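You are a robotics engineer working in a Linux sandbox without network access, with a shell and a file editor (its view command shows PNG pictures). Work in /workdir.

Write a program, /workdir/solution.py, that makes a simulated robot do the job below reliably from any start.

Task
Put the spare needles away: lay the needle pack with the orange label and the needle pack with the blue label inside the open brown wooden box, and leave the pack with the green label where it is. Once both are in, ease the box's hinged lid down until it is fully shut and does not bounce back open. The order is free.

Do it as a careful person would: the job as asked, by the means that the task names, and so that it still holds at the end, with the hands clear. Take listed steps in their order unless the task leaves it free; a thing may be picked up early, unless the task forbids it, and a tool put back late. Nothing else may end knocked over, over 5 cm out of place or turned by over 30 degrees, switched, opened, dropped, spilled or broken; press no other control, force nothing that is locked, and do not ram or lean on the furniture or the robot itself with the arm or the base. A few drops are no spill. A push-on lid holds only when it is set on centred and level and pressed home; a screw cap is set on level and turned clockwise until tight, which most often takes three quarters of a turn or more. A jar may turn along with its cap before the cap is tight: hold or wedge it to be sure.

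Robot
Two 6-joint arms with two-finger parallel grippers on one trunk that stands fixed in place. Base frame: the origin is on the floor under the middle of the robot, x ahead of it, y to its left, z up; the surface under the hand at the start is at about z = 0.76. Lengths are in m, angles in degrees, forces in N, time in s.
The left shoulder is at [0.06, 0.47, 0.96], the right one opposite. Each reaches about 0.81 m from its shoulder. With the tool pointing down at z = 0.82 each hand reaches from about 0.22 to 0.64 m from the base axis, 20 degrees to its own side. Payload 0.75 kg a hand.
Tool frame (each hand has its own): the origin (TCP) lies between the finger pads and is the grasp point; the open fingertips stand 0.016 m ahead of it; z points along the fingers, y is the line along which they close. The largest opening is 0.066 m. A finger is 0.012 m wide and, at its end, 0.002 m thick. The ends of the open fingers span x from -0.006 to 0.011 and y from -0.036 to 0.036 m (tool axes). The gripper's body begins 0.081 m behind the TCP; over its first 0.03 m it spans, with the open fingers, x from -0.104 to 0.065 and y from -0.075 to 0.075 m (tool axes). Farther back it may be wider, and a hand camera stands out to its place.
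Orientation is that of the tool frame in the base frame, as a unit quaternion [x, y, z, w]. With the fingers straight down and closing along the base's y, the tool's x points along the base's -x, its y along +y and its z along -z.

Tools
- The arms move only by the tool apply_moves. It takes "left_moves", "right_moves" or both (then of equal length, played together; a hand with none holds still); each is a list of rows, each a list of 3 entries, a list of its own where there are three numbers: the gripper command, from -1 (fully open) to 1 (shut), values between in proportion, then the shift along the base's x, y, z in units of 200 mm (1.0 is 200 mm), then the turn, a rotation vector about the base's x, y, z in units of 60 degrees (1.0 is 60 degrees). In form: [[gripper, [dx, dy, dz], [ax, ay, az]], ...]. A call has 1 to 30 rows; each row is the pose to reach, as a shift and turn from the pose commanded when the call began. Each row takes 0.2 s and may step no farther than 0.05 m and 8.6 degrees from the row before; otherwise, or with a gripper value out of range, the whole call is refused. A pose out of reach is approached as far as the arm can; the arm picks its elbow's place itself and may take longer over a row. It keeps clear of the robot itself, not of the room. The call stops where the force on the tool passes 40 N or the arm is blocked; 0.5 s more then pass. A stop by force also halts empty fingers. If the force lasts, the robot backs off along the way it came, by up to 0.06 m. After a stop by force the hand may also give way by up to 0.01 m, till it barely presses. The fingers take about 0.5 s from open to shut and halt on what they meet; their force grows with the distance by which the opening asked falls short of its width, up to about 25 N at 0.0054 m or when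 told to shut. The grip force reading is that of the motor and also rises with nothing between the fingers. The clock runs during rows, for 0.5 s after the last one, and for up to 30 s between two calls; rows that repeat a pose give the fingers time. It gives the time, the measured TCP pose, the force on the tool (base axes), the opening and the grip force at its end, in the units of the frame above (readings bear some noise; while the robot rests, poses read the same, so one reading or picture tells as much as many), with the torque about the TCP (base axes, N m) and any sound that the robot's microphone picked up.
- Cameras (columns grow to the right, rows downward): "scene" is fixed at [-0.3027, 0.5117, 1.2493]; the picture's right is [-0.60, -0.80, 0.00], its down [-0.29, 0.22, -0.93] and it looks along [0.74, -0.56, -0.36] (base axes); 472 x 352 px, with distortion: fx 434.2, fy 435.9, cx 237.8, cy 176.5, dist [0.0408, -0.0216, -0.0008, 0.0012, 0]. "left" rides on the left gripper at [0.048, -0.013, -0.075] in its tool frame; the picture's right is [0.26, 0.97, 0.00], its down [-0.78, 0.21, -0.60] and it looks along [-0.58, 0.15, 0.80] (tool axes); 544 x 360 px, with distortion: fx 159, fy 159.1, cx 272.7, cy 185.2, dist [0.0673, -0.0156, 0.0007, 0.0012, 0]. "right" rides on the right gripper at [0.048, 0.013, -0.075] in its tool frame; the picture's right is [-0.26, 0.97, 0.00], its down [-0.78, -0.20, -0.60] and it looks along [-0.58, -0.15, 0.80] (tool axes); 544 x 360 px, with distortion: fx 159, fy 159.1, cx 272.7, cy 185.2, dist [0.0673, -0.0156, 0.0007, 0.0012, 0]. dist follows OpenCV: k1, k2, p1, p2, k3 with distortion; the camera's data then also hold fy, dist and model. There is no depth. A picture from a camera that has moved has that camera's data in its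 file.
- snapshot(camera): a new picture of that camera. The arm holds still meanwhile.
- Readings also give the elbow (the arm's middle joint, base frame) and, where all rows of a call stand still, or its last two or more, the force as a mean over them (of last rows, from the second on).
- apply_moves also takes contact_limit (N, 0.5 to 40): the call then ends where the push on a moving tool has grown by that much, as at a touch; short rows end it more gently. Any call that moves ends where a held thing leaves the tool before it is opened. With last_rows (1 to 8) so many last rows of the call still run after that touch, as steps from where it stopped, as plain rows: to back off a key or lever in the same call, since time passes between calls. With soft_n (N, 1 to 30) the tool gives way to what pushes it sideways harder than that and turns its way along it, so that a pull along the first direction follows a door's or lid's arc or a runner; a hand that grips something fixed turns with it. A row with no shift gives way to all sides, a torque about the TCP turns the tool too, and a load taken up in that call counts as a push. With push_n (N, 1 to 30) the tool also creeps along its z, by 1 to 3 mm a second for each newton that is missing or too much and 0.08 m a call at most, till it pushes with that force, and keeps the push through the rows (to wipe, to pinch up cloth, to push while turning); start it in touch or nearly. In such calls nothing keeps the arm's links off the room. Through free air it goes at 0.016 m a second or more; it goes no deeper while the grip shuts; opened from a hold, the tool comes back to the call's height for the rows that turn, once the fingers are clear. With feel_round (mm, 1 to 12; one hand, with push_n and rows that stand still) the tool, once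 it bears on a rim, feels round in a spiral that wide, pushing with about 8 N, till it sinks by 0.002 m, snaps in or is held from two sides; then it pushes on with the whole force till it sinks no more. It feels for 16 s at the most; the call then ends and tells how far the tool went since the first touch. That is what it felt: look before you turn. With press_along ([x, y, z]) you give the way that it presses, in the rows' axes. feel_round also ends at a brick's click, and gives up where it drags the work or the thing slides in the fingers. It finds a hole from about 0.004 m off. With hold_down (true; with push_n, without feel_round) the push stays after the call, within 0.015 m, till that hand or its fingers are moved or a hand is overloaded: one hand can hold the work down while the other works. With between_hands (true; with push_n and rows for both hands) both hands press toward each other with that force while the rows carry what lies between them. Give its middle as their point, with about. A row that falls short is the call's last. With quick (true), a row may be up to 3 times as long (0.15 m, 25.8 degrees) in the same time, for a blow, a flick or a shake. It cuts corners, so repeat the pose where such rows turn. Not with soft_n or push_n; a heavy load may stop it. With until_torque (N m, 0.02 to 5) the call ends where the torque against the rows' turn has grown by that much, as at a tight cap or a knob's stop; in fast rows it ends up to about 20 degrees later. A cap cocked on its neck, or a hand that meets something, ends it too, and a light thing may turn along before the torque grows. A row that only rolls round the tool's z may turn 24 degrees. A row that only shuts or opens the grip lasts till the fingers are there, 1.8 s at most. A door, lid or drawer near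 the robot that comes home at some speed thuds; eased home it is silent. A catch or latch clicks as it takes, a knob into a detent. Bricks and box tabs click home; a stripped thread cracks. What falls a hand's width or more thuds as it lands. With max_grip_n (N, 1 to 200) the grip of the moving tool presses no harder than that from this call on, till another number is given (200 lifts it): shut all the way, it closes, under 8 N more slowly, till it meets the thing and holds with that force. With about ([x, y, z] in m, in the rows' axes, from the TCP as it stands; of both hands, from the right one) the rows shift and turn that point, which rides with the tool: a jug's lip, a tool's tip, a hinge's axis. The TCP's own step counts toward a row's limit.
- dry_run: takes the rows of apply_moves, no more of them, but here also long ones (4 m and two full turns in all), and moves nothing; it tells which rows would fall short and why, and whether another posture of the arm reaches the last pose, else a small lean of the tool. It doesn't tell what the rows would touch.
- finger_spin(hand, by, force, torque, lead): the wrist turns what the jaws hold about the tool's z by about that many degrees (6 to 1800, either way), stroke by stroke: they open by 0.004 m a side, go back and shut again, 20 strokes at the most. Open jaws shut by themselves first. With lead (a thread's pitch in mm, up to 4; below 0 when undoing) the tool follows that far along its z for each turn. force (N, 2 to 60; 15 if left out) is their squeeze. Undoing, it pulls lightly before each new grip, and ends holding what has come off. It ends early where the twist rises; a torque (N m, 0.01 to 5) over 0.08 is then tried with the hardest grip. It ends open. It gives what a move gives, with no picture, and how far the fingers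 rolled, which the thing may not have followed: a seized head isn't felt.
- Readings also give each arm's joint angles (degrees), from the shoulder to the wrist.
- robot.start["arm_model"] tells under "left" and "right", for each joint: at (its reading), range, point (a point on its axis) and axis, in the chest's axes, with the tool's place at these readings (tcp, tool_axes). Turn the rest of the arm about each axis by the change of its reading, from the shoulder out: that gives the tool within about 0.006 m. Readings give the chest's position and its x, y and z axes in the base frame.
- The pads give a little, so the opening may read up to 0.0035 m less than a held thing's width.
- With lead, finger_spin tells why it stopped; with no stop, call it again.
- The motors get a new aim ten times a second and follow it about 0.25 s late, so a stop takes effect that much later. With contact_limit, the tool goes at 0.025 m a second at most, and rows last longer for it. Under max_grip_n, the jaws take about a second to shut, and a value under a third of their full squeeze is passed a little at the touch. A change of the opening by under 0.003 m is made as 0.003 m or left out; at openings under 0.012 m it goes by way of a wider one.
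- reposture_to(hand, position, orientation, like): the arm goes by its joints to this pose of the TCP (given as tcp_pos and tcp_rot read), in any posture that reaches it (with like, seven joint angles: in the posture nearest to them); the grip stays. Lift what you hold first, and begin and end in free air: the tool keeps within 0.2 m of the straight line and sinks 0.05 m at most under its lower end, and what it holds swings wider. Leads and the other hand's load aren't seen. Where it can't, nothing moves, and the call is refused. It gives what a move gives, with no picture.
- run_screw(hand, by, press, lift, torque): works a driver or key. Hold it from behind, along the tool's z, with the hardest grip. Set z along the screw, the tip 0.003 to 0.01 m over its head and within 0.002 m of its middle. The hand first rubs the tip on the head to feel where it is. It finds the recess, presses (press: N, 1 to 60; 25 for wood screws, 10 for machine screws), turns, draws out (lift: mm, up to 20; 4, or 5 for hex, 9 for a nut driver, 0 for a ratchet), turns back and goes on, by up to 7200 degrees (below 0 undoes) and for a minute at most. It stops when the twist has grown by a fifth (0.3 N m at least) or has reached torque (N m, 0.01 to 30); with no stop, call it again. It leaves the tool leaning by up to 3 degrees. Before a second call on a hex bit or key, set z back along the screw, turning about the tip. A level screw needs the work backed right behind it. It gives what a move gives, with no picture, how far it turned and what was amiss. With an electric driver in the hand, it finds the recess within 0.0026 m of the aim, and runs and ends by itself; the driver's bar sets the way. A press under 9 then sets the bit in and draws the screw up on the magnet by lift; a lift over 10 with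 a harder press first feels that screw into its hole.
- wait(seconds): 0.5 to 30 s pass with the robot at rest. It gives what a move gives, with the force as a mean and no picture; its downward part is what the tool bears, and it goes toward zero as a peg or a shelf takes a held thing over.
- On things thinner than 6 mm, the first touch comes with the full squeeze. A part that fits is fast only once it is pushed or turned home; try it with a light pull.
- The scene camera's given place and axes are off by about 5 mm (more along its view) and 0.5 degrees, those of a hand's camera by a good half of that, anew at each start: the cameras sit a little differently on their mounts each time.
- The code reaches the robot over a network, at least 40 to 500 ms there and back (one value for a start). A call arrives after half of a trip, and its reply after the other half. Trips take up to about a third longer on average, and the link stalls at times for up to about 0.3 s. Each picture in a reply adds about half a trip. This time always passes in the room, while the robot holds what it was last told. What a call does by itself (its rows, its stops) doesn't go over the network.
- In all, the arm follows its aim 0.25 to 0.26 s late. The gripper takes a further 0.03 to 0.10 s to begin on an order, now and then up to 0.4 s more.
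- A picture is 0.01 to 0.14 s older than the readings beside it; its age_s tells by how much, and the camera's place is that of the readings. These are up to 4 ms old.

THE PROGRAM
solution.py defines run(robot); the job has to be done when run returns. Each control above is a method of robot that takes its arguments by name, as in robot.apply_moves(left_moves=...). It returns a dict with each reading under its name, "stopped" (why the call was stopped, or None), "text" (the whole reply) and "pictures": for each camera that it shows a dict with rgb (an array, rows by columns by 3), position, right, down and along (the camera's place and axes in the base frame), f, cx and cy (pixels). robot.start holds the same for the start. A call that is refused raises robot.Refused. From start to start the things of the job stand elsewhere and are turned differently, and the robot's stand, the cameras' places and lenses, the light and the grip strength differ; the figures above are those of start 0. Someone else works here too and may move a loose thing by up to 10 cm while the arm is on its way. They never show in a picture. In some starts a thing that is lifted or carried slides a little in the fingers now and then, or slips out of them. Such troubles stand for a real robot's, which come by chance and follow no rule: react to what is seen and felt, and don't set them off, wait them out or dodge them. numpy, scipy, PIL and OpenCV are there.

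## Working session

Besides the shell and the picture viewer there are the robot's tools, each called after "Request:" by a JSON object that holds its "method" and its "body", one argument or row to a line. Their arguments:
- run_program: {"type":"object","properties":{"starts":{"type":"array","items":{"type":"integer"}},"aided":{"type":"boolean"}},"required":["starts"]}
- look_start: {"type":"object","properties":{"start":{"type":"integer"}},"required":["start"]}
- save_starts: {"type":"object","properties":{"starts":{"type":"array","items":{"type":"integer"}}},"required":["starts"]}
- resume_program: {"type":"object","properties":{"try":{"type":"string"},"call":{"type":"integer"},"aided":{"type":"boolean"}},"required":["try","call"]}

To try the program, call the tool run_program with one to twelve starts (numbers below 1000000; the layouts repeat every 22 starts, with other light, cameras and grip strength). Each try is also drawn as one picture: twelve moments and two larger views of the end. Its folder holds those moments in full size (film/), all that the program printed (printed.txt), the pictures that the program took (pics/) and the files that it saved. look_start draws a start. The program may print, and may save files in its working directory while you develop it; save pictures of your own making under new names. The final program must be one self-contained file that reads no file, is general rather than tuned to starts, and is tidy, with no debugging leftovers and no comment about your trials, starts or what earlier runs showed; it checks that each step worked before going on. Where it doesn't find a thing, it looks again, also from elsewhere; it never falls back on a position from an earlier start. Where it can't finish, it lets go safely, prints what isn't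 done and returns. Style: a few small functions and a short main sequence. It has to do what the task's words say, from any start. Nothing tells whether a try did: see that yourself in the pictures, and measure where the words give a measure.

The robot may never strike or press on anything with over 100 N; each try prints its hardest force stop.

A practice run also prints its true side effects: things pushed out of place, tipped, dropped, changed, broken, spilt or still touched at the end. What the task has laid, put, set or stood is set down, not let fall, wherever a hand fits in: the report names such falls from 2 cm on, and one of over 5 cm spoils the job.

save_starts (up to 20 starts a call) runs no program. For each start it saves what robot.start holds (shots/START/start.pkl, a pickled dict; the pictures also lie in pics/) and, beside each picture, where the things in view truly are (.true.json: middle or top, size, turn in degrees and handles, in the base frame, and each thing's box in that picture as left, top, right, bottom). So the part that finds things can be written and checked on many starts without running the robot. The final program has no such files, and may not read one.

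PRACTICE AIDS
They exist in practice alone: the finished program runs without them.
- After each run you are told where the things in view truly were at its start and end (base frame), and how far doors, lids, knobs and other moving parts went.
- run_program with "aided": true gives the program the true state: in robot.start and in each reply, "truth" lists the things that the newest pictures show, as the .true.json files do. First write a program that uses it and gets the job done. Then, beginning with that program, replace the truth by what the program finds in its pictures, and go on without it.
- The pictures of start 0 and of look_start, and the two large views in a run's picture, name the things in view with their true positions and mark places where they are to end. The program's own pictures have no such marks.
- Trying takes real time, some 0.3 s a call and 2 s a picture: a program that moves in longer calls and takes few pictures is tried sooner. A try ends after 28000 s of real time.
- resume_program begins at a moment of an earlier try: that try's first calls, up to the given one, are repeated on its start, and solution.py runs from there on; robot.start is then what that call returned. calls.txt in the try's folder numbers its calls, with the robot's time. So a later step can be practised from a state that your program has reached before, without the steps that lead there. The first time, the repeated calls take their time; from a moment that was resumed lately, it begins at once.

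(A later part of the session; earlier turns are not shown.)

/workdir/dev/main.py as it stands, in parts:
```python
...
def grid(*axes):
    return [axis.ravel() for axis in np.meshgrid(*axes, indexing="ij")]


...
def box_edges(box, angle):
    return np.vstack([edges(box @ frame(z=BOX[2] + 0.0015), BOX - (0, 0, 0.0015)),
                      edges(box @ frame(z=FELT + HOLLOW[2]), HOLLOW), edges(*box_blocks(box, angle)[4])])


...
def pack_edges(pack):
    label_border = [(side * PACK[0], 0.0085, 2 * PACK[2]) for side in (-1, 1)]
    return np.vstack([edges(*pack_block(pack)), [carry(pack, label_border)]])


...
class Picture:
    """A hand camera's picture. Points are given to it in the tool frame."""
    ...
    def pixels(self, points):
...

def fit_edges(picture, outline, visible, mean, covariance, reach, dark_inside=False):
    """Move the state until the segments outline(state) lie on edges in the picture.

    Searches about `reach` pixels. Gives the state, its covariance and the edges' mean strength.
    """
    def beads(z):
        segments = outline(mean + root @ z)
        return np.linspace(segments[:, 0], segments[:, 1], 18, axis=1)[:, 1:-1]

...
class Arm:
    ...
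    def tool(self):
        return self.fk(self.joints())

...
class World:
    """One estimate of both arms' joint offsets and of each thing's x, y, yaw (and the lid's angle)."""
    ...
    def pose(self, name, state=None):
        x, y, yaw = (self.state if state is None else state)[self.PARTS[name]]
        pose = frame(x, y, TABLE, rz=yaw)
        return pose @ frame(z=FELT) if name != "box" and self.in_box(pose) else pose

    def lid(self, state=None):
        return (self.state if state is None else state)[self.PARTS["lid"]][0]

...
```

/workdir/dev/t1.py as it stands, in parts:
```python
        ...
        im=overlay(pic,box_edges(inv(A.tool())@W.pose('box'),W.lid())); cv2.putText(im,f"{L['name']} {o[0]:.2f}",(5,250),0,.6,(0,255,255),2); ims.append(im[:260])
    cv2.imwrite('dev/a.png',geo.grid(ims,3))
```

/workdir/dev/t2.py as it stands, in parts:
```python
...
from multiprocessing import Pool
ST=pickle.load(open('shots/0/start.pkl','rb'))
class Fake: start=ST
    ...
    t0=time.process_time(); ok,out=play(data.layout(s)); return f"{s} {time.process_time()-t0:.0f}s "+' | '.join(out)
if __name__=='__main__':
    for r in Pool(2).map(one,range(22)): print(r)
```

View /workdir/runs/009_start1/film.png

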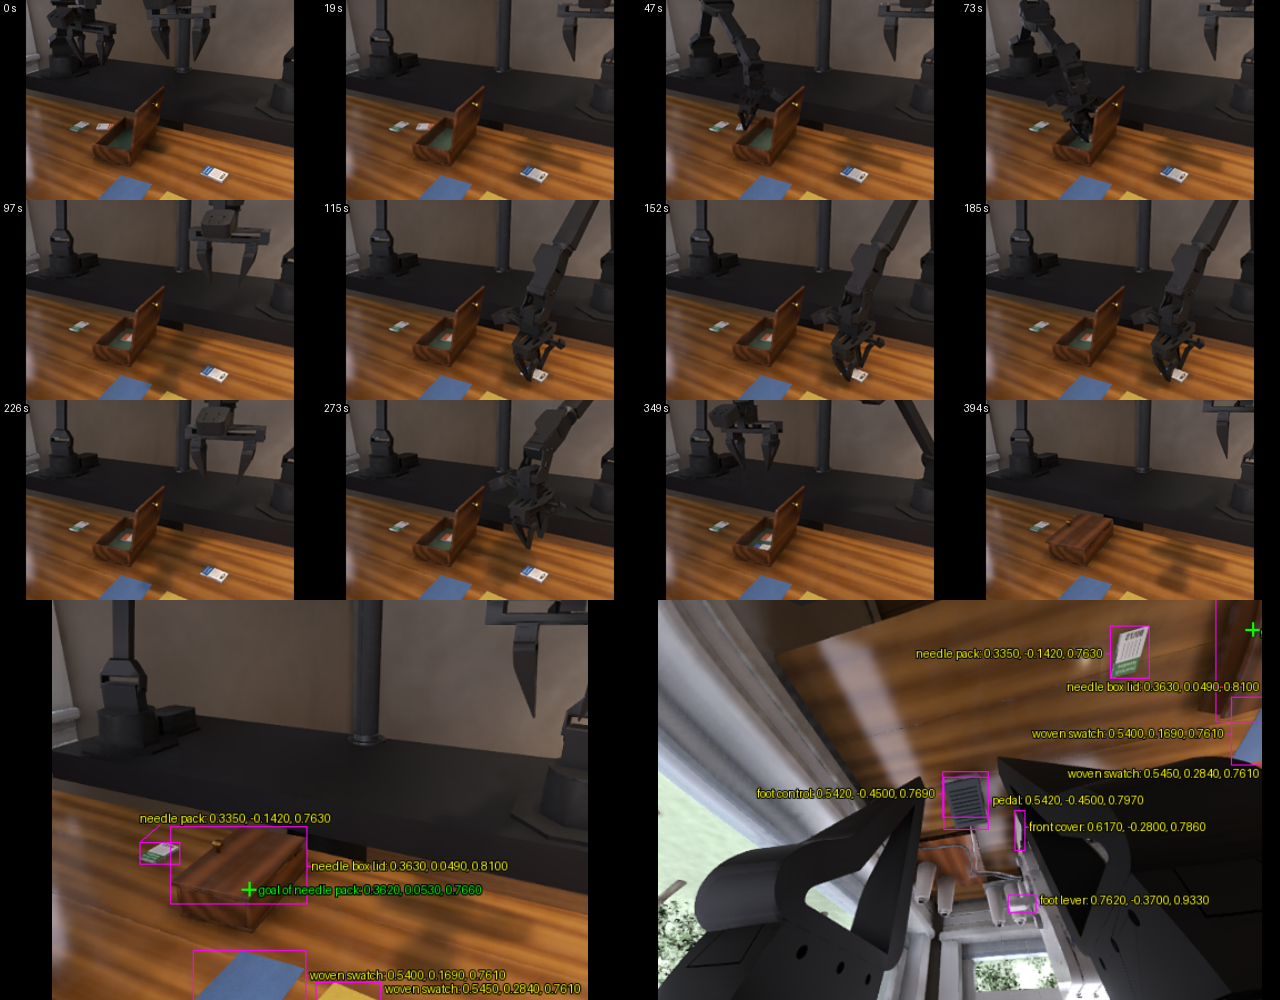

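```bash
cd /workdir; ls runs/009_start1; grep -v TEXT runs/009_start1/log.txt | cut -c1-260; grep TEXT runs/009_start1/log.txt | sort | uniq -c | sort -rn | head
```

```text
calls.txt
film
film.png
log.pkl
log.txt
pics
printed.txt
solution.py
> find box
    t=4.7 apply_moves r n=20 pos [0.3286, -0.4223, 1.0426] F [13.8, 3.8, 5.8] gap 0.0659 0.1 
    t=6.8 apply_moves l n=7 pos [0.3316, 0.1491, 1.0024] F [-10.6, 14.4, -4.5] gap 0.0659 0.1 
  LOOK#0 left box:0.56 box:0.64 orange:0.88 blue:0.86 green:0.81 seen=['blue', 'box', 'green', 'orange'] blue=[0.37, 0.34, 172.75] box=[0.368, 0.074, 9.622] green=[0.354, -0.132, 273.017] orange=[0.314, -0.055, 29.586] lid=99.9 off=[-0.2, -0.3, -0.4, 3.2, 0.6,
> find box
    t=11.9 apply_moves l n=7 pos [0.3613, 0.07, 1.0052] F [-16.1, 20.8, -9.4] gap 0.0659 0.0 
  LOOK#1 left box:0.68 box:0.53 box:0.67 orange:0.92 blue:0.86 green:0.83 seen=['blue', 'box', 'green', 'orange'] blue=[0.376, 0.339, 171.702] box=[0.368, 0.073, 8.528] green=[0.35, -0.133, 271.755] orange=[0.312, -0.055, 27.934] lid=100.0 off=[-0.1, -0.1, -0.
> stow orange
> find orange
    t=19.3 apply_moves l n=18 pos [0.323, 0.408, 1.0478] F [14.5, -4.2, 6.3] gap 0.0659 0.1 
    t=23.9 apply_moves r n=19 pos [0.3121, -0.056, 1.0102] F [-10.9, -19.2, -7.9] gap 0.0659 0.2 
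  LOOK#2 right box:0.75 box:0.76 box:0.68 orange:0.98 green:0.97 seen=['box', 'green', 'orange'] box=[0.351, 0.059, 5.542] green=[0.321, -0.144, 269.563] orange=[0.286, -0.065, 25.732] lid=100.1 off=[-1.2, 0.9, -0.6, 0.9, 3.7, -0.8] cpu=1.9
> plan_carry orange
      lay cost 1.6667 in box [-0.03, 0.0] z [-0.02, 0.17, -0.98]
      lay cost 1.6667 in box [-0.03, 0.0] z [-0.02, 0.17, -0.98]
      lay cost 2.3333 in box [0.03, 0.0] z [-0.02, 0.17, -0.98]
      lay cost 2.3333 in box [-0.03, 0.0] z [-0.02, 0.17, -0.98]
      lay cost 1.0 in box [-0.03, 0.0] z [-0.02, 0.17, -0.98]
< plan_carry right z=[-0.0, -0.17, -0.98] w=0.036 box_spots
> pick right orange
    t=29.1 apply_moves r n=3 pos [0.3124, -0.0545, 1.0101] F [-4.8, -8.3, -2.3] gap 0.0571 0.0 
    t=35.5 apply_moves r n=28 pos [0.2736, -0.0323, 0.8663] F [2.3, 3.5, 6.0] gap 0.0571 0.0 
  LOOK#3 right box:0.87 box:0.86 box:0.69 orange:1.03 seen=['box', 'orange'] box=[0.354, 0.061, 5.262] orange=[0.291, -0.064, 25.657] lid=100.2 off=[0.0, -0.2, 0.7, -0.7, 2.5, 0.9] cpu=1.1
    t=38.9 apply_moves r n=6 pos [0.2887, -0.0413, 0.8071] F [1.6, 4.3, 4.9] gap 0.0571 0.1 
  LOOK#4 right box:0.76 orange:1.08 seen=['box', 'orange'] box=[0.356, 0.062, 5.589] orange=[0.292, -0.064, 25.201] lid=100.2 off=[-0.1, -0.2, 0.8, -0.9, 2.2, 0.8] cpu=0.5
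    t=41.1 apply_moves r n=3 pos [0.2892, -0.0443, 0.7864] F [-2.0, -2.7, 4.7] gap 0.0571 0.1 
    t=42.6 apply_moves r n=4 pos [0.2903, -0.0439, 0.7769] F [1.3, 8.6, 14.3] gap 0.0558 0.1 
    t=46.7 apply_moves r n=3 pos [0.2912, -0.0438, 0.7769] F [-2.8, -2.1, 11.4] gap 0.0355 6.1 
    t=48.9 apply_moves r n=7 pos [0.2913, -0.0459, 0.8398] F [-0.3, -1.6, -9.4] gap 0.0355 5.7 
< pick True
> lay right orange
      lay cost 1.0 in box [-0.03, 0.0] z [-0.02, 0.17, -0.98]
    t=56.7 apply_moves r n=30 pos [0.3285, 0.0284, 0.9384] F [-11.8, -22.9, -5.1] gap 0.0355 5.9 
    t=61.1 apply_moves r n=18 pos [0.3293, 0.0672, 0.8829] F [-8.8, -14.4, 1.4] gap 0.0355 5.7 
  LOOK#5 right box:0.79 box:0.80 box:0.73 seen=['box'] box=[0.351, 0.058, 5.147] lid=99.9 off=[0.1, -1.0, 2.1, -0.9, 2.2, 1.1] cpu=0.7
      lay cost 1.0 in box [-0.03, 0.0] z [-0.02, 0.17, -0.98]
    t=66.7 apply_moves r n=13 pos [0.3241, 0.0589, 0.8377] F [-8.0, -15.6, 0.6] gap 0.0355 5.5 
  LOOK#6 right box:0.76 box:0.76 box:0.75 seen=['box'] box=[0.351, 0.058, 5.081] lid=100.0 off=[0.1, -0.9, 2.0, -1.0, 2.1, 1.3] cpu=0.6
      lay cost 1.0 in box [-0.03, 0.0] z [-0.02, 0.17, -0.98]
    t=69.8 apply_moves r n=6 pos [0.3291, 0.0651, 0.803] F [1.9, 4.1, 5.7] gap 0.0355 5.8 
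    t=71.6 apply_moves r n=5 pos [0.3294, 0.0638, 0.7864] F [6.8, 10.9, 11.1] gap 0.0355 6.3 
> let_go right
    t=72.9 apply_moves r n=3 pos [0.3303, 0.0639, 0.7866] F [4.4, 4.3, 8.8] gap 0.0434 0.0 
    t=74.8 apply_moves r n=6 pos [0.3276, 0.0611, 0.8442] F [-0.4, -1.1, -9.3] gap 0.0435 0.0 
> find orange
    t=80.7 apply_moves r n=25 pos [0.3439, -0.4163, 1.067] F [13.7, 4.2, 4.1] gap 0.0435 0.1 
    t=85.0 apply_moves l n=18 pos [0.3342, 0.0637, 1.0071] F [-10.4, 16.5, -6.8] gap 0.0659 0.1 
  LOOK#7 left box:0.70 box:0.70 box:0.54 orange:1.03 blue:0.87 green:0.86 seen=['blue', 'box', 'green', 'orange'] blue=[0.375, 0.324, 168.887] box=[0.35, 0.058, 5.095] green=[0.32, -0.146, 268.632] orange=[0.322, 0.057, 183.781] lid=100.0 off=[-2.6, 0.1, -0.7,
> stow blue
> find blue
    t=91.5 apply_moves l n=14 pos [0.3713, 0.3288, 1.0056] F [14.4, -6.7, 4.0] gap 0.0659 0.1 
  LOOK#8 left box:0.63 blue:0.87 seen=['blue', 'box'] blue=[0.37, 0.32, 168.612] box=[0.347, 0.06, 5.658] lid=99.9 off=[-2.8, -0.3, 0.5, 3.3, -0.5, 1.7] cpu=1.2
> plan_carry blue
      lay cost 1.9641 in box [0.03, -0.0] z [-0.02, 0.17, -0.98]
      lay cost 1.9641 in box [0.03, -0.0] z [-0.02, 0.17, -0.98]
      lay cost 2.4075 in box [0.03, -0.0] z [-0.02, 0.17, -0.98]
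      lay cost 1.6781 in box [0.03, -0.0] z [-0.02, 0.17, -0.98]
      lay cost 2.4075 in box [0.03, -0.0] z [-0.02, 0.17, -0.98]
      lay cost 1.6781 in box [0.03, -0.0] z [-0.02, 0.17, -0.98]
      lay cost 3.0 in box [0.03, -0.0] z [-0.02, 0.17, -0.98]
      lay cost 3.0 in box [0.03, -0.0] z [-0.02, 0.17, -0.98]
      lay cost 1.9641 in box [0.03, -0.0] z [-0.02, 0.17, -0.98]
< plan_carry left z=[0.0, 0.0, -1.0] w=0.036 box_spots
> pick left blue
    t=96.7 apply_moves l n=3 pos [0.3711, 0.3298, 1.0055] F [14.7, -5.9, 3.0] gap 0.0573 0.2 
    t=102.5 apply_moves l n=25 pos [0.3747, 0.3214, 0.8694] F [3.4, -0.1, 7.1] gap 0.0573 0.1 
  LOOK#9 left box:0.78 box:0.22 box:0.26 blue:0.98 seen=['blue', 'box'] blue=[0.371, 0.32, 168.763] box=[0.349, 0.059, 5.46] lid=100.0 off=[-2.6, -0.4, 0.4, 2.8, -0.3, 2.4] cpu=0.8
    t=105.6 apply_moves l n=6 pos [0.3747, 0.3242, 0.8095] F [0.4, -1.9, 6.7] gap 0.0573 0.0 
  LOOK#10 left box:0.81 blue:0.99 seen=['blue', 'box'] blue=[0.372, 0.323, 168.416] box=[0.349, 0.059, 5.37] lid=100.0 off=[-2.5, -0.0, 0.2, 3.4, -0.3, 2.5] cpu=0.4
    t=107.8 apply_moves l n=3 pos [0.3757, 0.3254, 0.7898] F [3.5, -3.5, 7.4] gap 0.0573 0.0 
    t=109.3 apply_moves l n=4 pos [0.3767, 0.3264, 0.777] F [1.7, -2.9, 19.4] gap 0.0578 1.4 
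    t=115.5 apply_moves l n=3 pos [0.3755, 0.3266, 0.777] F [-2.2, -0.5, 21.4] gap 0.0549 6.0 
> let_go left
    t=117.0 apply_moves l n=3 pos [0.379, 0.3263, 0.7774] F [2.5, -2.0, 16.2] gap 0.0654 0.1 
    t=119.0 apply_moves l n=6 pos [0.3746, 0.3252, 0.8413] F [-0.6, 2.2, -10.4] gap 0.0659 0.0 
< pick False
> find blue
    t=124.8 apply_moves l n=25 pos [0.3735, 0.3266, 1.0115] F [0.5, 0.1, -9.2] gap 0.0659 0.1 
  LOOK#11 left box:0.65 box:0.28 box:0.32 blue:0.87 seen=['blue', 'box'] blue=[0.375, 0.319, 167.941] box=[0.351, 0.058, 5.082] lid=100.0 off=[-2.2, -0.1, 0.0, 3.0, -0.8, 3.0] cpu=2.1
> plan_carry blue
      lay cost 1.9641 in box [0.03, -0.0] z [-0.02, 0.17, -0.98]
      lay cost 1.9641 in box [0.03, -0.0] z [-0.02, 0.17, -0.98]
      lay cost 2.4075 in box [0.03, -0.0] z [-0.02, 0.17, -0.98]
      lay cost 1.6781 in box [0.03, -0.0] z [-0.02, 0.17, -0.98]
      lay cost 2.4075 in box [0.03, -0.0] z [-0.02, 0.17, -0.98]
      lay cost 1.6781 in box [0.03, -0.0] z [-0.02, 0.17, -0.98]
      lay cost 3.0 in box [0.03, -0.0] z [-0.02, 0.17, -0.98]
      lay cost 3.0 in box [0.03, -0.0] z [-0.02, 0.17, -0.98]
      lay cost 1.9641 in box [0.03, -0.0] z [-0.02, 0.17, -0.98]
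< plan_carry left z=[0.0, 0.0, -1.0] w=0.036 box_spots
> pick left blue
    t=131.2 apply_moves l n=3 pos [0.3737, 0.3267, 1.0143] F [4.2, -3.2, -3.5] gap 0.057 0.0 
    t=136.9 apply_moves l n=25 pos [0.374, 0.3169, 0.8653] F [2.4, -1.1, 7.3] gap 0.057 0.0 
  LOOK#12 left box:0.81 box:0.21 box:0.26 blue:1.00 seen=['blue', 'box'] blue=[0.375, 0.32, 168.281] box=[0.351, 0.057, 5.047] lid=100.0 off=[-2.2, -0.1, 0.1, 2.7, -0.7, 3.3] cpu=0.8
    t=140.0 apply_moves l n=6 pos [0.3762, 0.3237, 0.8098] F [2.4, -0.9, 6.1] gap 0.057 0.0 
  LOOK#13 left box:0.78 box:0.21 box:0.25 blue:0.97 seen=['blue', 'box'] blue=[0.375, 0.321, 168.162] box=[0.351, 0.057, 5.093] lid=100.0 off=[-2.2, -0.2, 0.1, 2.4, -0.8, 3.7] cpu=0.8
    t=142.4 apply_moves l n=3 pos [0.3761, 0.326, 0.7884] F [3.7, -0.9, 5.7] gap 0.057 0.1 
    t=144.4 apply_moves l n=4 pos [0.3741, 0.3257, 0.7769] F [-1.9, 2.2, 21.2] gap 0.0566 0.1 
    t=150.6 apply_moves l n=3 pos [0.377, 0.3255, 0.7768] F [-2.6, 2.3, 14.5] gap 0.0458 4.7 
> let_go left
    t=152.1 apply_moves l n=3 pos [0.3725, 0.3259, 0.7773] F [-8.2, 3.9, 23.8] gap 0.0634 0.1 
    t=154.1 apply_moves l n=6 pos [0.374, 0.3232, 0.84] F [-1.3, 0.2, -10.8] gap 0.0658 0.0 
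< pick False
> find blue
    t=159.8 apply_moves l n=25 pos [0.3752, 0.3263, 1.0109] F [1.1, 0.5, -9.6] gap 0.0658 0.0 
  LOOK#14 left box:0.67 box:0.31 box:0.34 blue:0.85 seen=['blue', 'box'] blue=[0.378, 0.319, 168.047] box=[0.352, 0.057, 4.778] lid=100.1 off=[-1.7, -0.3, 0.1, 2.8, -1.0, 3.7] cpu=2.1
> plan_carry blue
      lay cost 1.9641 in box [0.03, 0.0] z [-0.01, 0.17, -0.98]
      lay cost 1.9641 in box [0.03, 0.0] z [-0.01, 0.17, -0.98]
      lay cost 2.4075 in box [0.03, 0.0] z [-0.01, 0.17, -0.98]
      lay cost 1.6781 in box [0.03, 0.0] z [-0.01, 0.17, -0.98]
      lay cost 2.4075 in box [0.03, 0.0] z [-0.01, 0.17, -0.98]
      lay cost 1.6781 in box [0.03, 0.0] z [-0.01, 0.17, -0.98]
      lay cost 3.0 in box [0.03, 0.0] z [-0.01, 0.17, -0.98]
      lay cost 3.0 in box [0.03, 0.0] z [-0.01, 0.17, -0.98]
      lay cost 1.9641 in box [0.03, 0.0] z [-0.01, 0.17, -0.98]
< plan_carry left z=[0.0, 0.0, -1.0] w=0.036 box_spots
> pick left blue
    t=165.4 apply_moves l n=3 pos [0.3758, 0.3263, 1.0133] F [7.4, -5.0, -2.6] gap 0.0598 0.1 
    t=171.2 apply_moves l n=25 pos [0.3747, 0.3173, 0.8642] F [3.1, -1.4, 5.8] gap 0.0598 0.0 
  LOOK#15 left box:0.79 box:0.21 box:0.25 blue:1.00 seen=['blue', 'box'] blue=[0.375, 0.321, 168.413] box=[0.352, 0.057, 4.817] lid=100.0 off=[-1.9, -0.3, 0.2, 2.3, -0.9, 3.7] cpu=0.8
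    t=174.2 apply_moves l n=6 pos [0.3753, 0.3236, 0.8098] F [3.4, -2.8, 6.5] gap 0.0598 0.0 
  LOOK#16 left box:0.84 box:0.22 box:0.25 blue:0.98 seen=['blue', 'box'] blue=[0.376, 0.323, 168.261] box=[0.352, 0.057, 4.777] lid=99.9 off=[-2.1, 0.2, -0.1, 3.0, -0.7, 3.3] cpu=0.8
    t=176.7 apply_moves l n=3 pos [0.375, 0.325, 0.789] F [3.4, -2.6, 5.7] gap 0.0598 0.1 
    t=178.7 apply_moves l n=4 pos [0.3761, 0.3255, 0.777] F [3.2, -0.4, 17.6] gap 0.0586 5.3 
    t=184.8 apply_moves l n=3 pos [0.3757, 0.3255, 0.777] F [1.0, -1.5, 18.1] gap 0.0573 5.4 
> let_go left
    t=186.4 apply_moves l n=3 pos [0.3781, 0.3252, 0.7772] F [2.1, -1.7, 14.0] gap 0.0656 0.1 
    t=188.4 apply_moves l n=6 pos [0.374, 0.327, 0.842] F [-2.3, 1.7, -11.0] gap 0.0659 0.1 
< pick False
> find blue
    t=194.2 apply_moves l n=25 pos [0.375, 0.3248, 1.0118] F [1.5, -1.4, -8.7] gap 0.0659 0.0 
  LOOK#17 left box:0.64 box:0.30 box:0.32 blue:0.85 seen=['blue', 'box'] blue=[0.38, 0.318, 167.526] box=[0.354, 0.056, 4.465] lid=99.9 off=[-1.7, 0.1, -0.4, 2.7, -1.0, 3.8] cpu=2.2
> plan_carry blue
      lay cost 1.9641 in box [0.03, 0.0] z [-0.01, 0.17, -0.98]
      lay cost 1.9641 in box [0.03, 0.0] z [-0.01, 0.17, -0.98]
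      lay cost 2.4075 in box [0.03, 0.0] z [-0.01, 0.17, -0.98]
      lay cost 1.6781 in box [0.03, 0.0] z [-0.01, 0.17, -0.98]
      lay cost 2.4075 in box [0.03, 0.0] z [-0.01, 0.17, -0.98]
      lay cost 1.6781 in box [0.03, 0.0] z [-0.01, 0.17, -0.98]
      lay cost 3.0 in box [0.03, 0.0] z [-0.01, 0.17, -0.98]
      lay cost 3.0 in box [0.03, 0.0] z [-0.01, 0.17, -0.98]
      lay cost 1.9641 in box [0.03, 0.0] z [-0.01, 0.17, -0.98]
< plan_carry left z=[0.0, -0.0, -1.0] w=0.036 box_spots
> pick left blue
    t=200.4 apply_moves l n=3 pos [0.3747, 0.3242, 1.0142] F [-0.7, 1.7, -8.7] gap 0.057 0.1 
    t=205.0 apply_moves l n=19 pos [0.3776, 0.3265, 0.8648] F [2.8, -1.2, 6.9] gap 0.057 0.1 
  LOOK#18 left box:0.00 blue:0.83 seen=['blue'] blue=[0.379, 0.32, 168.367] lid=99.9 off=[-1.7, 0.1, -0.4, 2.8, -1.0, 3.8] cpu=0.3
    t=207.5 apply_moves l n=6 pos [0.3758, 0.3303, 0.8092] F [3.3, -1.5, 6.7] gap 0.057 0.1 
  LOOK#19 left box:0.00 blue:0.96 seen=['blue'] blue=[0.379, 0.322, 168.609] lid=99.9 off=[-1.7, 0.1, -0.4, 2.7, -0.9, 3.8] cpu=0.3
    t=209.7 apply_moves l n=3 pos [0.3761, 0.3311, 0.7876] F [3.0, -1.2, 6.0] gap 0.057 0.1 
    t=212.0 apply_moves l n=4 pos [0.3768, 0.3323, 0.7768] F [-1.2, -1.6, 21.4] gap 0.0568 0.0 
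    t=218.1 apply_moves l n=3 pos [0.3771, 0.3322, 0.777] F [-2.3, 1.2, 16.9] gap 0.0557 5.6 
> let_go left
    t=219.8 apply_moves l n=3 pos [0.3745, 0.3323, 0.7769] F [-13.1, 3.2, 25.4] gap 0.0635 0.1 
    t=221.7 apply_moves l n=6 pos [0.3761, 0.3313, 0.8391] F [-2.2, 0.0, -10.8] gap 0.0658 0.0 
< pick False
> find blue
    t=226.3 apply_moves l n=19 pos [0.3731, 0.3225, 1.0107] F [0.1, 0.4, -8.9] gap 0.0658 0.1 
  LOOK#20 left box:0.73 box:0.31 box:0.34 blue:0.85 seen=['blue', 'box'] blue=[0.382, 0.32, 168.051] box=[0.356, 0.055, 4.147] lid=100.0 off=[-1.1, -0.1, -0.6, 2.6, -0.6, 4.8] cpu=2.1
> plan_carry blue
      lay cost 1.9641 in box [0.03, 0.0] z [-0.01, 0.17, -0.98]
      lay cost 1.9641 in box [0.03, 0.0] z [-0.01, 0.17, -0.98]
      lay cost 2.4075 in box [0.03, 0.0] z [-0.01, 0.17, -0.98]
      lay cost 1.6781 in box [0.03, 0.0] z [-0.01, 0.17, -0.98]
      lay cost 2.4075 in box [0.03, 0.0] z [-0.01, 0.17, -0.98]
      lay cost 1.6781 in box [0.03, 0.0] z [-0.01, 0.17, -0.98]
      lay cost 3.0 in box [0.03, 0.0] z [-0.01, 0.17, -0.98]
      lay cost 3.0 in box [0.03, 0.0] z [-0.01, 0.17, -0.98]
      lay cost 1.9641 in box [0.03, 0.0] z [-0.01, 0.17, -0.98]
< plan_carry left z=[0.0, 0.0, -1.0] w=0.036 box_spots
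> pick left blue
    t=232.1 apply_moves l n=3 pos [0.3731, 0.3225, 1.0131] F [2.3, 0.2, -6.8] gap 0.0597 0.0 
    t=237.8 apply_moves l n=25 pos [0.377, 0.3191, 0.8614] F [2.0, -0.5, 7.2] gap 0.0597 0.1 
  LOOK#21 left box:0.81 box:0.21 box:0.25 blue:1.00 seen=['blue', 'box'] blue=[0.381, 0.32, 168.096] box=[0.355, 0.055, 4.174] lid=99.9 off=[-1.5, 0.2, -0.6, 2.3, -0.9, 4.4] cpu=0.8
    t=241.0 apply_moves l n=6 pos [0.3755, 0.3219, 0.8124] F [4.3, 0.1, 6.6] gap 0.0597 0.0 
  LOOK#22 left box:0.79 box:0.24 box:0.26 blue:0.99 seen=['blue', 'box'] blue=[0.38, 0.32, 168.114] box=[0.355, 0.055, 4.167] lid=99.9 off=[-1.7, 0.4, -0.7, 2.0, -0.9, 4.4] cpu=0.8
    t=243.6 apply_moves l n=4 pos [0.3741, 0.3239, 0.7868] F [1.9, -1.8, 6.7] gap 0.0597 0.1 
    t=245.2 apply_moves l n=4 pos [0.376, 0.3244, 0.7768] F [-1.1, -1.5, 17.1] gap 0.0589 0.1 
    t=251.8 apply_moves l n=3 pos [0.3771, 0.3248, 0.7767] F [3.9, -3.5, 19.0] gap 0.0533 6.9 
> let_go left
    t=253.4 apply_moves l n=3 pos [0.38, 0.3241, 0.7773] F [5.2, -3.5, 12.6] gap 0.0653 0.0 
    t=255.3 apply_moves l n=6 pos [0.3746, 0.3262, 0.8401] F [-1.7, 0.5, -11.2] gap 0.0659 0.0 
< pick False
> find blue
    t=261.1 apply_moves l n=25 pos [0.377, 0.3259, 1.011] F [1.5, 0.5, -10.1] gap 0.0659 0.1 
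  LOOK#23 left box:0.70 box:0.30 box:0.33 blue:0.85 seen=['blue', 'box'] blue=[0.384, 0.318, 167.292] box=[0.356, 0.055, 4.014] lid=99.9 off=[-1.4, 0.2, -0.7, 2.7, -1.0, 4.6] cpu=2.1
> plan_carry blue
      lay cost 1.9641 in box [0.03, 0.0] z [-0.01, 0.17, -0.98]
      lay cost 1.9641 in box [0.03, 0.0] z [-0.01, 0.17, -0.98]
      lay cost 2.4075 in box [0.03, 0.0] z [-0.01, 0.17, -0.98]
      lay cost 1.6781 in box [0.03, 0.0] z [-0.01, 0.17, -0.98]
      lay cost 2.4075 in box [0.03, 0.0] z [-0.01, 0.17, -0.98]
      lay cost 1.6781 in box [0.03, 0.0] z [-0.01, 0.17, -0.98]
      lay cost 3.0 in box [0.03, 0.0] z [-0.01, 0.17, -0.98]
      lay cost 3.0 in box [0.03, 0.0] z [-0.01, 0.17, -0.98]
      lay cost 1.9641 in box [0.03, 0.0] z [-0.01, 0.17, -0.98]
< plan_carry left z=[0.0, 0.0, -1.0] w=0.036 box_spots
> pick left blue
    t=267.3 apply_moves l n=3 pos [0.3778, 0.3251, 1.0134] F [8.5, -3.2, -2.6] gap 0.057 0.0 
    t=273.0 apply_moves l n=25 pos [0.3741, 0.3185, 0.8629] F [3.4, -0.3, 7.4] gap 0.057 0.0 
  LOOK#24 left box:0.76 box:0.26 box:0.22 blue:0.99 seen=['blue', 'box'] blue=[0.382, 0.32, 167.877] box=[0.356, 0.055, 4.047] lid=99.9 off=[-1.5, 0.3, -0.8, 2.3, -1.0, 4.6] cpu=0.8
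    t=276.2 apply_moves l n=6 pos [0.3752, 0.3208, 0.8097] F [3.3, -2.2, 7.0] gap 0.057 0.1 
  LOOK#25 left box:0.84 box:0.24 box:0.26 blue:0.99 seen=['blue', 'box'] blue=[0.381, 0.32, 168.029] box=[0.356, 0.055, 4.065] lid=99.9 off=[-1.6, 0.4, -0.7, 2.0, -1.0, 4.6] cpu=0.8
    t=278.7 apply_moves l n=3 pos [0.3789, 0.3243, 0.7893] F [3.0, -3.6, 6.3] gap 0.057 0.1 
    t=280.9 apply_moves l n=4 pos [0.3771, 0.3259, 0.7769] F [-1.9, 3.4, 18.6] gap 0.0579 0.1 
    t=287.1 apply_moves l n=3 pos [0.3787, 0.3257, 0.7768] F [1.1, 2.8, 14.6] gap 0.0466 5.2 
> let_go left
    t=288.6 apply_moves l n=3 pos [0.3746, 0.326, 0.7767] F [-5.3, 3.4, 22.7] gap 0.0635 0.2 
    t=290.6 apply_moves l n=6 pos [0.3733, 0.3248, 0.8399] F [-0.9, 1.6, -10.6] gap 0.0654 0.0 
< pick False
> find blue
    t=296.4 apply_moves l n=25 pos [0.3762, 0.3266, 1.0101] F [-0.2, -0.6, -10.0] gap 0.0654 0.1 
  LOOK#26 left box:0.66 box:0.28 box:0.33 blue:0.85 seen=['blue', 'box'] blue=[0.383, 0.319, 167.298] box=[0.356, 0.055, 4.029] lid=99.9 off=[-1.5, 0.3, -0.9, 2.9, -0.8, 4.5] cpu=2.2
> plan_carry blue
      lay cost 1.9641 in box [0.03, 0.0] z [-0.01, 0.17, -0.98]
      lay cost 1.9641 in box [0.03, 0.0] z [-0.01, 0.17, -0.98]
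      lay cost 2.4075 in box [0.03, 0.0] z [-0.01, 0.17, -0.98]
      lay cost 1.6781 in box [0.03, 0.0] z [-0.01, 0.17, -0.98]
      lay cost 2.4075 in box [0.03, 0.0] z [-0.01, 0.17, -0.98]
      lay cost 1.6781 in box [0.03, 0.0] z [-0.01, 0.17, -0.98]
      lay cost 3.0 in box [0.03, 0.0] z [-0.01, 0.17, -0.98]
      lay cost 3.0 in box [0.03, 0.0] z [-0.01, 0.17, -0.98]
      lay cost 1.9641 in box [0.03, 0.0] z [-0.01, 0.17, -0.98]
< plan_carry left z=[0.0, 0.0, -1.0] w=0.036 box_spots
> pick left blue
    t=302.7 apply_moves l n=3 pos [0.3769, 0.3265, 1.0125] F [4.5, -3.7, -3.2] gap 0.0568 0.0 
    t=308.4 apply_moves l n=25 pos [0.3747, 0.3183, 0.8634] F [1.3, 0.4, 5.5] gap 0.0568 0.1 
  LOOK#27 left box:0.72 box:0.22 box:0.26 blue:0.99 seen=['blue', 'box'] blue=[0.382, 0.32, 168.013] box=[0.356, 0.055, 4.071] lid=99.9 off=[-1.6, 0.4, -0.9, 2.4, -0.9, 4.5] cpu=0.8
    t=311.6 apply_moves l n=6 pos [0.3773, 0.3241, 0.8116] F [2.9, -2.5, 6.2] gap 0.0568 0.0 
  LOOK#28 left box:0.84 box:0.24 box:0.24 blue:0.97 seen=['blue', 'box'] blue=[0.382, 0.322, 168.065] box=[0.356, 0.055, 4.027] lid=99.8 off=[-1.8, 0.8, -1.1, 2.9, -0.5, 3.9] cpu=0.8
    t=314.1 apply_moves l n=3 pos [0.376, 0.3241, 0.7875] F [3.4, -1.8, 6.2] gap 0.0568 0.1 
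    t=315.6 apply_moves l n=4 pos [0.376, 0.3259, 0.7772] F [2.0, -1.1, 11.8] gap 0.0563 0.1 
    t=319.1 apply_moves l n=3 pos [0.3779, 0.3261, 0.777] F [-1.1, 0.5, 9.2] gap 0.0355 7.6 
    t=321.2 apply_moves l n=7 pos [0.3762, 0.3251, 0.8432] F [-0.2, 1.0, -11.2] gap 0.0355 7.4 
< pick True
> lay left blue
      lay cost 1.9641 in box [0.03, 0.0] z [-0.01, 0.17, -0.98]
    t=327.9 apply_moves l n=24 pos [0.3867, 0.0608, 0.8791] F [-17.1, 22.8, -2.2] gap 0.0355 7.8 
  LOOK#29 left box:0.67 box:0.68 box:0.62 seen=['box'] box=[0.354, 0.057, 4.08] lid=99.8 off=[-2.3, 0.7, -1.7, 3.0, 0.3, 4.0] cpu=0.8
      lay cost 1.9641 in box [0.03, 0.0] z [-0.01, 0.17, -0.98]
    t=333.4 apply_moves l n=12 pos [0.3856, 0.0639, 0.8395] F [-7.6, 10.4, 1.2] gap 0.0355 7.1 
  LOOK#30 left box:0.67 box:0.67 box:0.64 seen=['box'] box=[0.353, 0.058, 4.047] lid=99.7 off=[-2.4, 0.9, -1.9, 3.1, 0.6, 3.9] cpu=0.7
      lay cost 1.9641 in box [0.03, 0.0] z [-0.01, 0.17, -0.98]
    t=336.6 apply_moves l n=6 pos [0.393, 0.0614, 0.8017] F [2.5, -5.8, 5.4] gap 0.0355 7.7 
    t=338.3 apply_moves l n=5 pos [0.3903, 0.0671, 0.783] F [6.0, -6.5, 5.4] gap 0.0355 8.1 
> let_go left
    t=339.7 apply_moves l n=3 pos [0.3899, 0.0672, 0.7822] F [14.3, -13.5, 7.7] gap 0.0445 0.0 
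    t=341.6 apply_moves l n=6 pos [0.3881, 0.0676, 0.8433] F [-1.2, 1.4, -8.8] gap 0.0445 0.1 
> find blue
    t=343.2 apply_moves l n=3 pos [0.3883, 0.0674, 0.8442] F [0.1, -0.3, -8.0] gap 0.0659 0.2 
    t=349.2 apply_moves l n=22 pos [0.3911, 0.0671, 1.0107] F [4.6, -6.9, -5.1] gap 0.0659 0.0 
  LOOK#31 left box:0.64 box:0.52 box:0.64 orange:1.07 blue:0.94 seen=['blue', 'box', 'orange'] blue=[0.385, 0.062, 184.849] box=[0.353, 0.058, 4.074] orange=[0.326, 0.056, 183.305] lid=99.8 off=[-2.5, 0.8, -1.8, 3.5, 0.5, 3.8] cpu=2.3
> shut_lid
> find box
    t=353.4 apply_moves l n=4 pos [0.3585, 0.068, 1.0084] F [18.7, -23.9, 7.4] gap 0.0659 0.0 
  LOOK#32 left box:0.68 box:0.55 box:0.67 orange:1.01 blue:0.94 green:0.80 seen=['blue', 'box', 'green', 'orange'] blue=[0.385, 0.062, 184.753] box=[0.353, 0.058, 4.067] green=[0.319, -0.147, 267.356] orange=[0.325, 0.056, 183.018] lid=99.8 off=[-2.5, 0.8, -1.
> plan_swing
< plan_swing left [0, 0, 30, 0]
    t=359.8 apply_moves l n=3 pos [0.357, 0.068, 1.01] F [12.3, -14.7, 3.6] gap 0.039 0.1 
    t=365.1 apply_moves l n=23 pos [0.3463, 0.198, 0.9754] F [14.2, -9.1, -0.3] gap 0.039 0.1 
  LOOK#33 left box:0.64 seen=['box'] box=[0.352, 0.058, 4.251] lid=99.9 off=[-2.2, 0.3, -1.1, 3.7, 0.7, 3.4] cpu=0.2
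    t=367.8 apply_moves l n=7 pos [0.3506, 0.1751, 0.9387] F [1.7, -0.9, 6.6] gap 0.039 0.0 
  LOOK#34 left box:0.66 seen=['box'] box=[0.352, 0.058, 4.272] lid=99.9 off=[-2.2, 0.2, -1.0, 3.7, 0.7, 3.4] cpu=0.2
    t=370.0 apply_moves l n=5 pos [0.3517, 0.1586, 0.9107] F [-7.3, 8.0, 1.5] gap 0.039 0.1 
    t=373.0 apply_moves l n=3 pos [0.3523, 0.1576, 0.9106] F [-6.5, 5.5, 1.4] gap 0.015 8.4 
    t=378.1 apply_moves l n=22 pos [0.3643, 0.0271, 0.8587] F [-12.8, 18.9, -0.9] gap 0.0134 8.4 
    t=380.9 apply_moves l n=10 pos [0.3629, 0.0142, 0.8342] F [-14.9, 23.8, 1.7] gap 0.0134 8.6 
    t=382.2 apply_moves l n=3 pos [0.3631, 0.0121, 0.8317] F [4.3, -4.3, 11.8] gap 0.0134 8.5 
    t=383.8 apply_moves l n=4 pos [0.3636, 0.012, 0.8302] F [7.4, -8.1, 18.4] gap 0.0134 8.6 {'heard': 'click'}
    t=384.9 apply_moves l n=2 pos [0.3626, 0.0129, 0.8303] F [14.3, -18.3, 8.6] gap 0.0136 8.4 
> let_go left
    t=386.5 apply_moves l n=3 pos [0.3564, 0.0127, 0.8307] F [1.3, -3.0, 9.0] gap 0.0394 0.1 
    t=388.4 apply_moves l n=6 pos [0.3544, 0.0158, 0.8797] F [-1.7, 2.9, -8.6] gap 0.0397 0.1 
    t=393.8 apply_moves l n=23 pos [0.3293, 0.4198, 1.0577] F [15.5, -3.7, 4.8] gap 0.0397 0.0 
      1       TEXT heard: click
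```

```bash
cd /workdir; cat > dev/looks.py <<'EOF'
# python3 dev/looks.py RUN i j k ... [c=3] [s=1] [raw]: the looks of a run with the estimate drawn in
import sys, pickle, glob, cv2, numpy as np, geo
from main import *
ST=pickle.load(open('shots/0/start.pkl','rb'))
def load(run):
    return pickle.load(open(glob.glob(f'runs/{run}*/log.pkl')[0],'rb'))
def restore(D,i,when='after'):
    L=D['log'][i]
    class Fake:
        start=dict(L['reading'],arm_model=D['model'])
        snapshot=staticmethod(lambda camera: dict(pictures={camera:L['pic']}))
    W=World(Fake); s=L[when]; W.state[:]=s['state']; W.covariance=s['covariance'].copy(); W.known=set(s['known']); W.stowed=dict(s['stowed'])
    A=W.arms[L['side']=='right']; A.load=L['load']; A.slip=L['slip']; P=Picture(L['pic'],A); P.mount=L['slip']@P.mount
    return W,A,P,L
def draw(P,E,im,sc,col=(0,255,255)):
    Q=np.linspace(E[:,0],E[:,1],16,axis=1).reshape(-1,3)
    for u in (P.pixels(Q)+.5)*sc-.5:
        if abs(u).max()<5000: cv2.circle(im,tuple(np.int32(u*16)),7,col,-1,cv2.LINE_AA,4)
def render(D,i,sc=1,raw=False):
    W,A,P,L=restore(D,i); im=cv2.resize((255*(P.rgb[:,:,::-1]/255.)**.7).astype(np.uint8),None,fx=sc,fy=sc,interpolation=cv2.INTER_CUBIC); T=inv(A.tool())
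    if not raw:
        for n in W.known: draw(P,box_edges(T@W.pose(n),W.lid()) if n=='box' else pack_edges(T@W.pose(n)),im,sc,(0,255,255) if n in L['seen'] else (0,0,255))
        if A.load is not None: draw(P,pack_edges(A.load),im,sc,(255,0,255))
    cv2.putText(im,f"#{i} {L['side']} t={L['t']:.0f}",(5,im.shape[0]-8),0,.6,(0,255,255),2); return im
if __name__=='__main__':
    o=dict(a.split('=') for a in sys.argv[2:] if '=' in a); ims=[]; D=load(sys.argv[1])
    for a in sys.argv[2:]:
        if a.startswith('@'): D=load(a[1:])
        elif a.lstrip('-').isdigit(): ims.append(render(D,int(a),float(o.get('s',1)),'raw' in sys.argv))
    cv2.imwrite('dev/a.png',geo.grid(ims,int(o.get('c',3))))
EOF
OMP_NUM_THREADS=1 python3 dev/looks.py 009_start1 4 6 30 31 33 34
```

```text
(no output)
```

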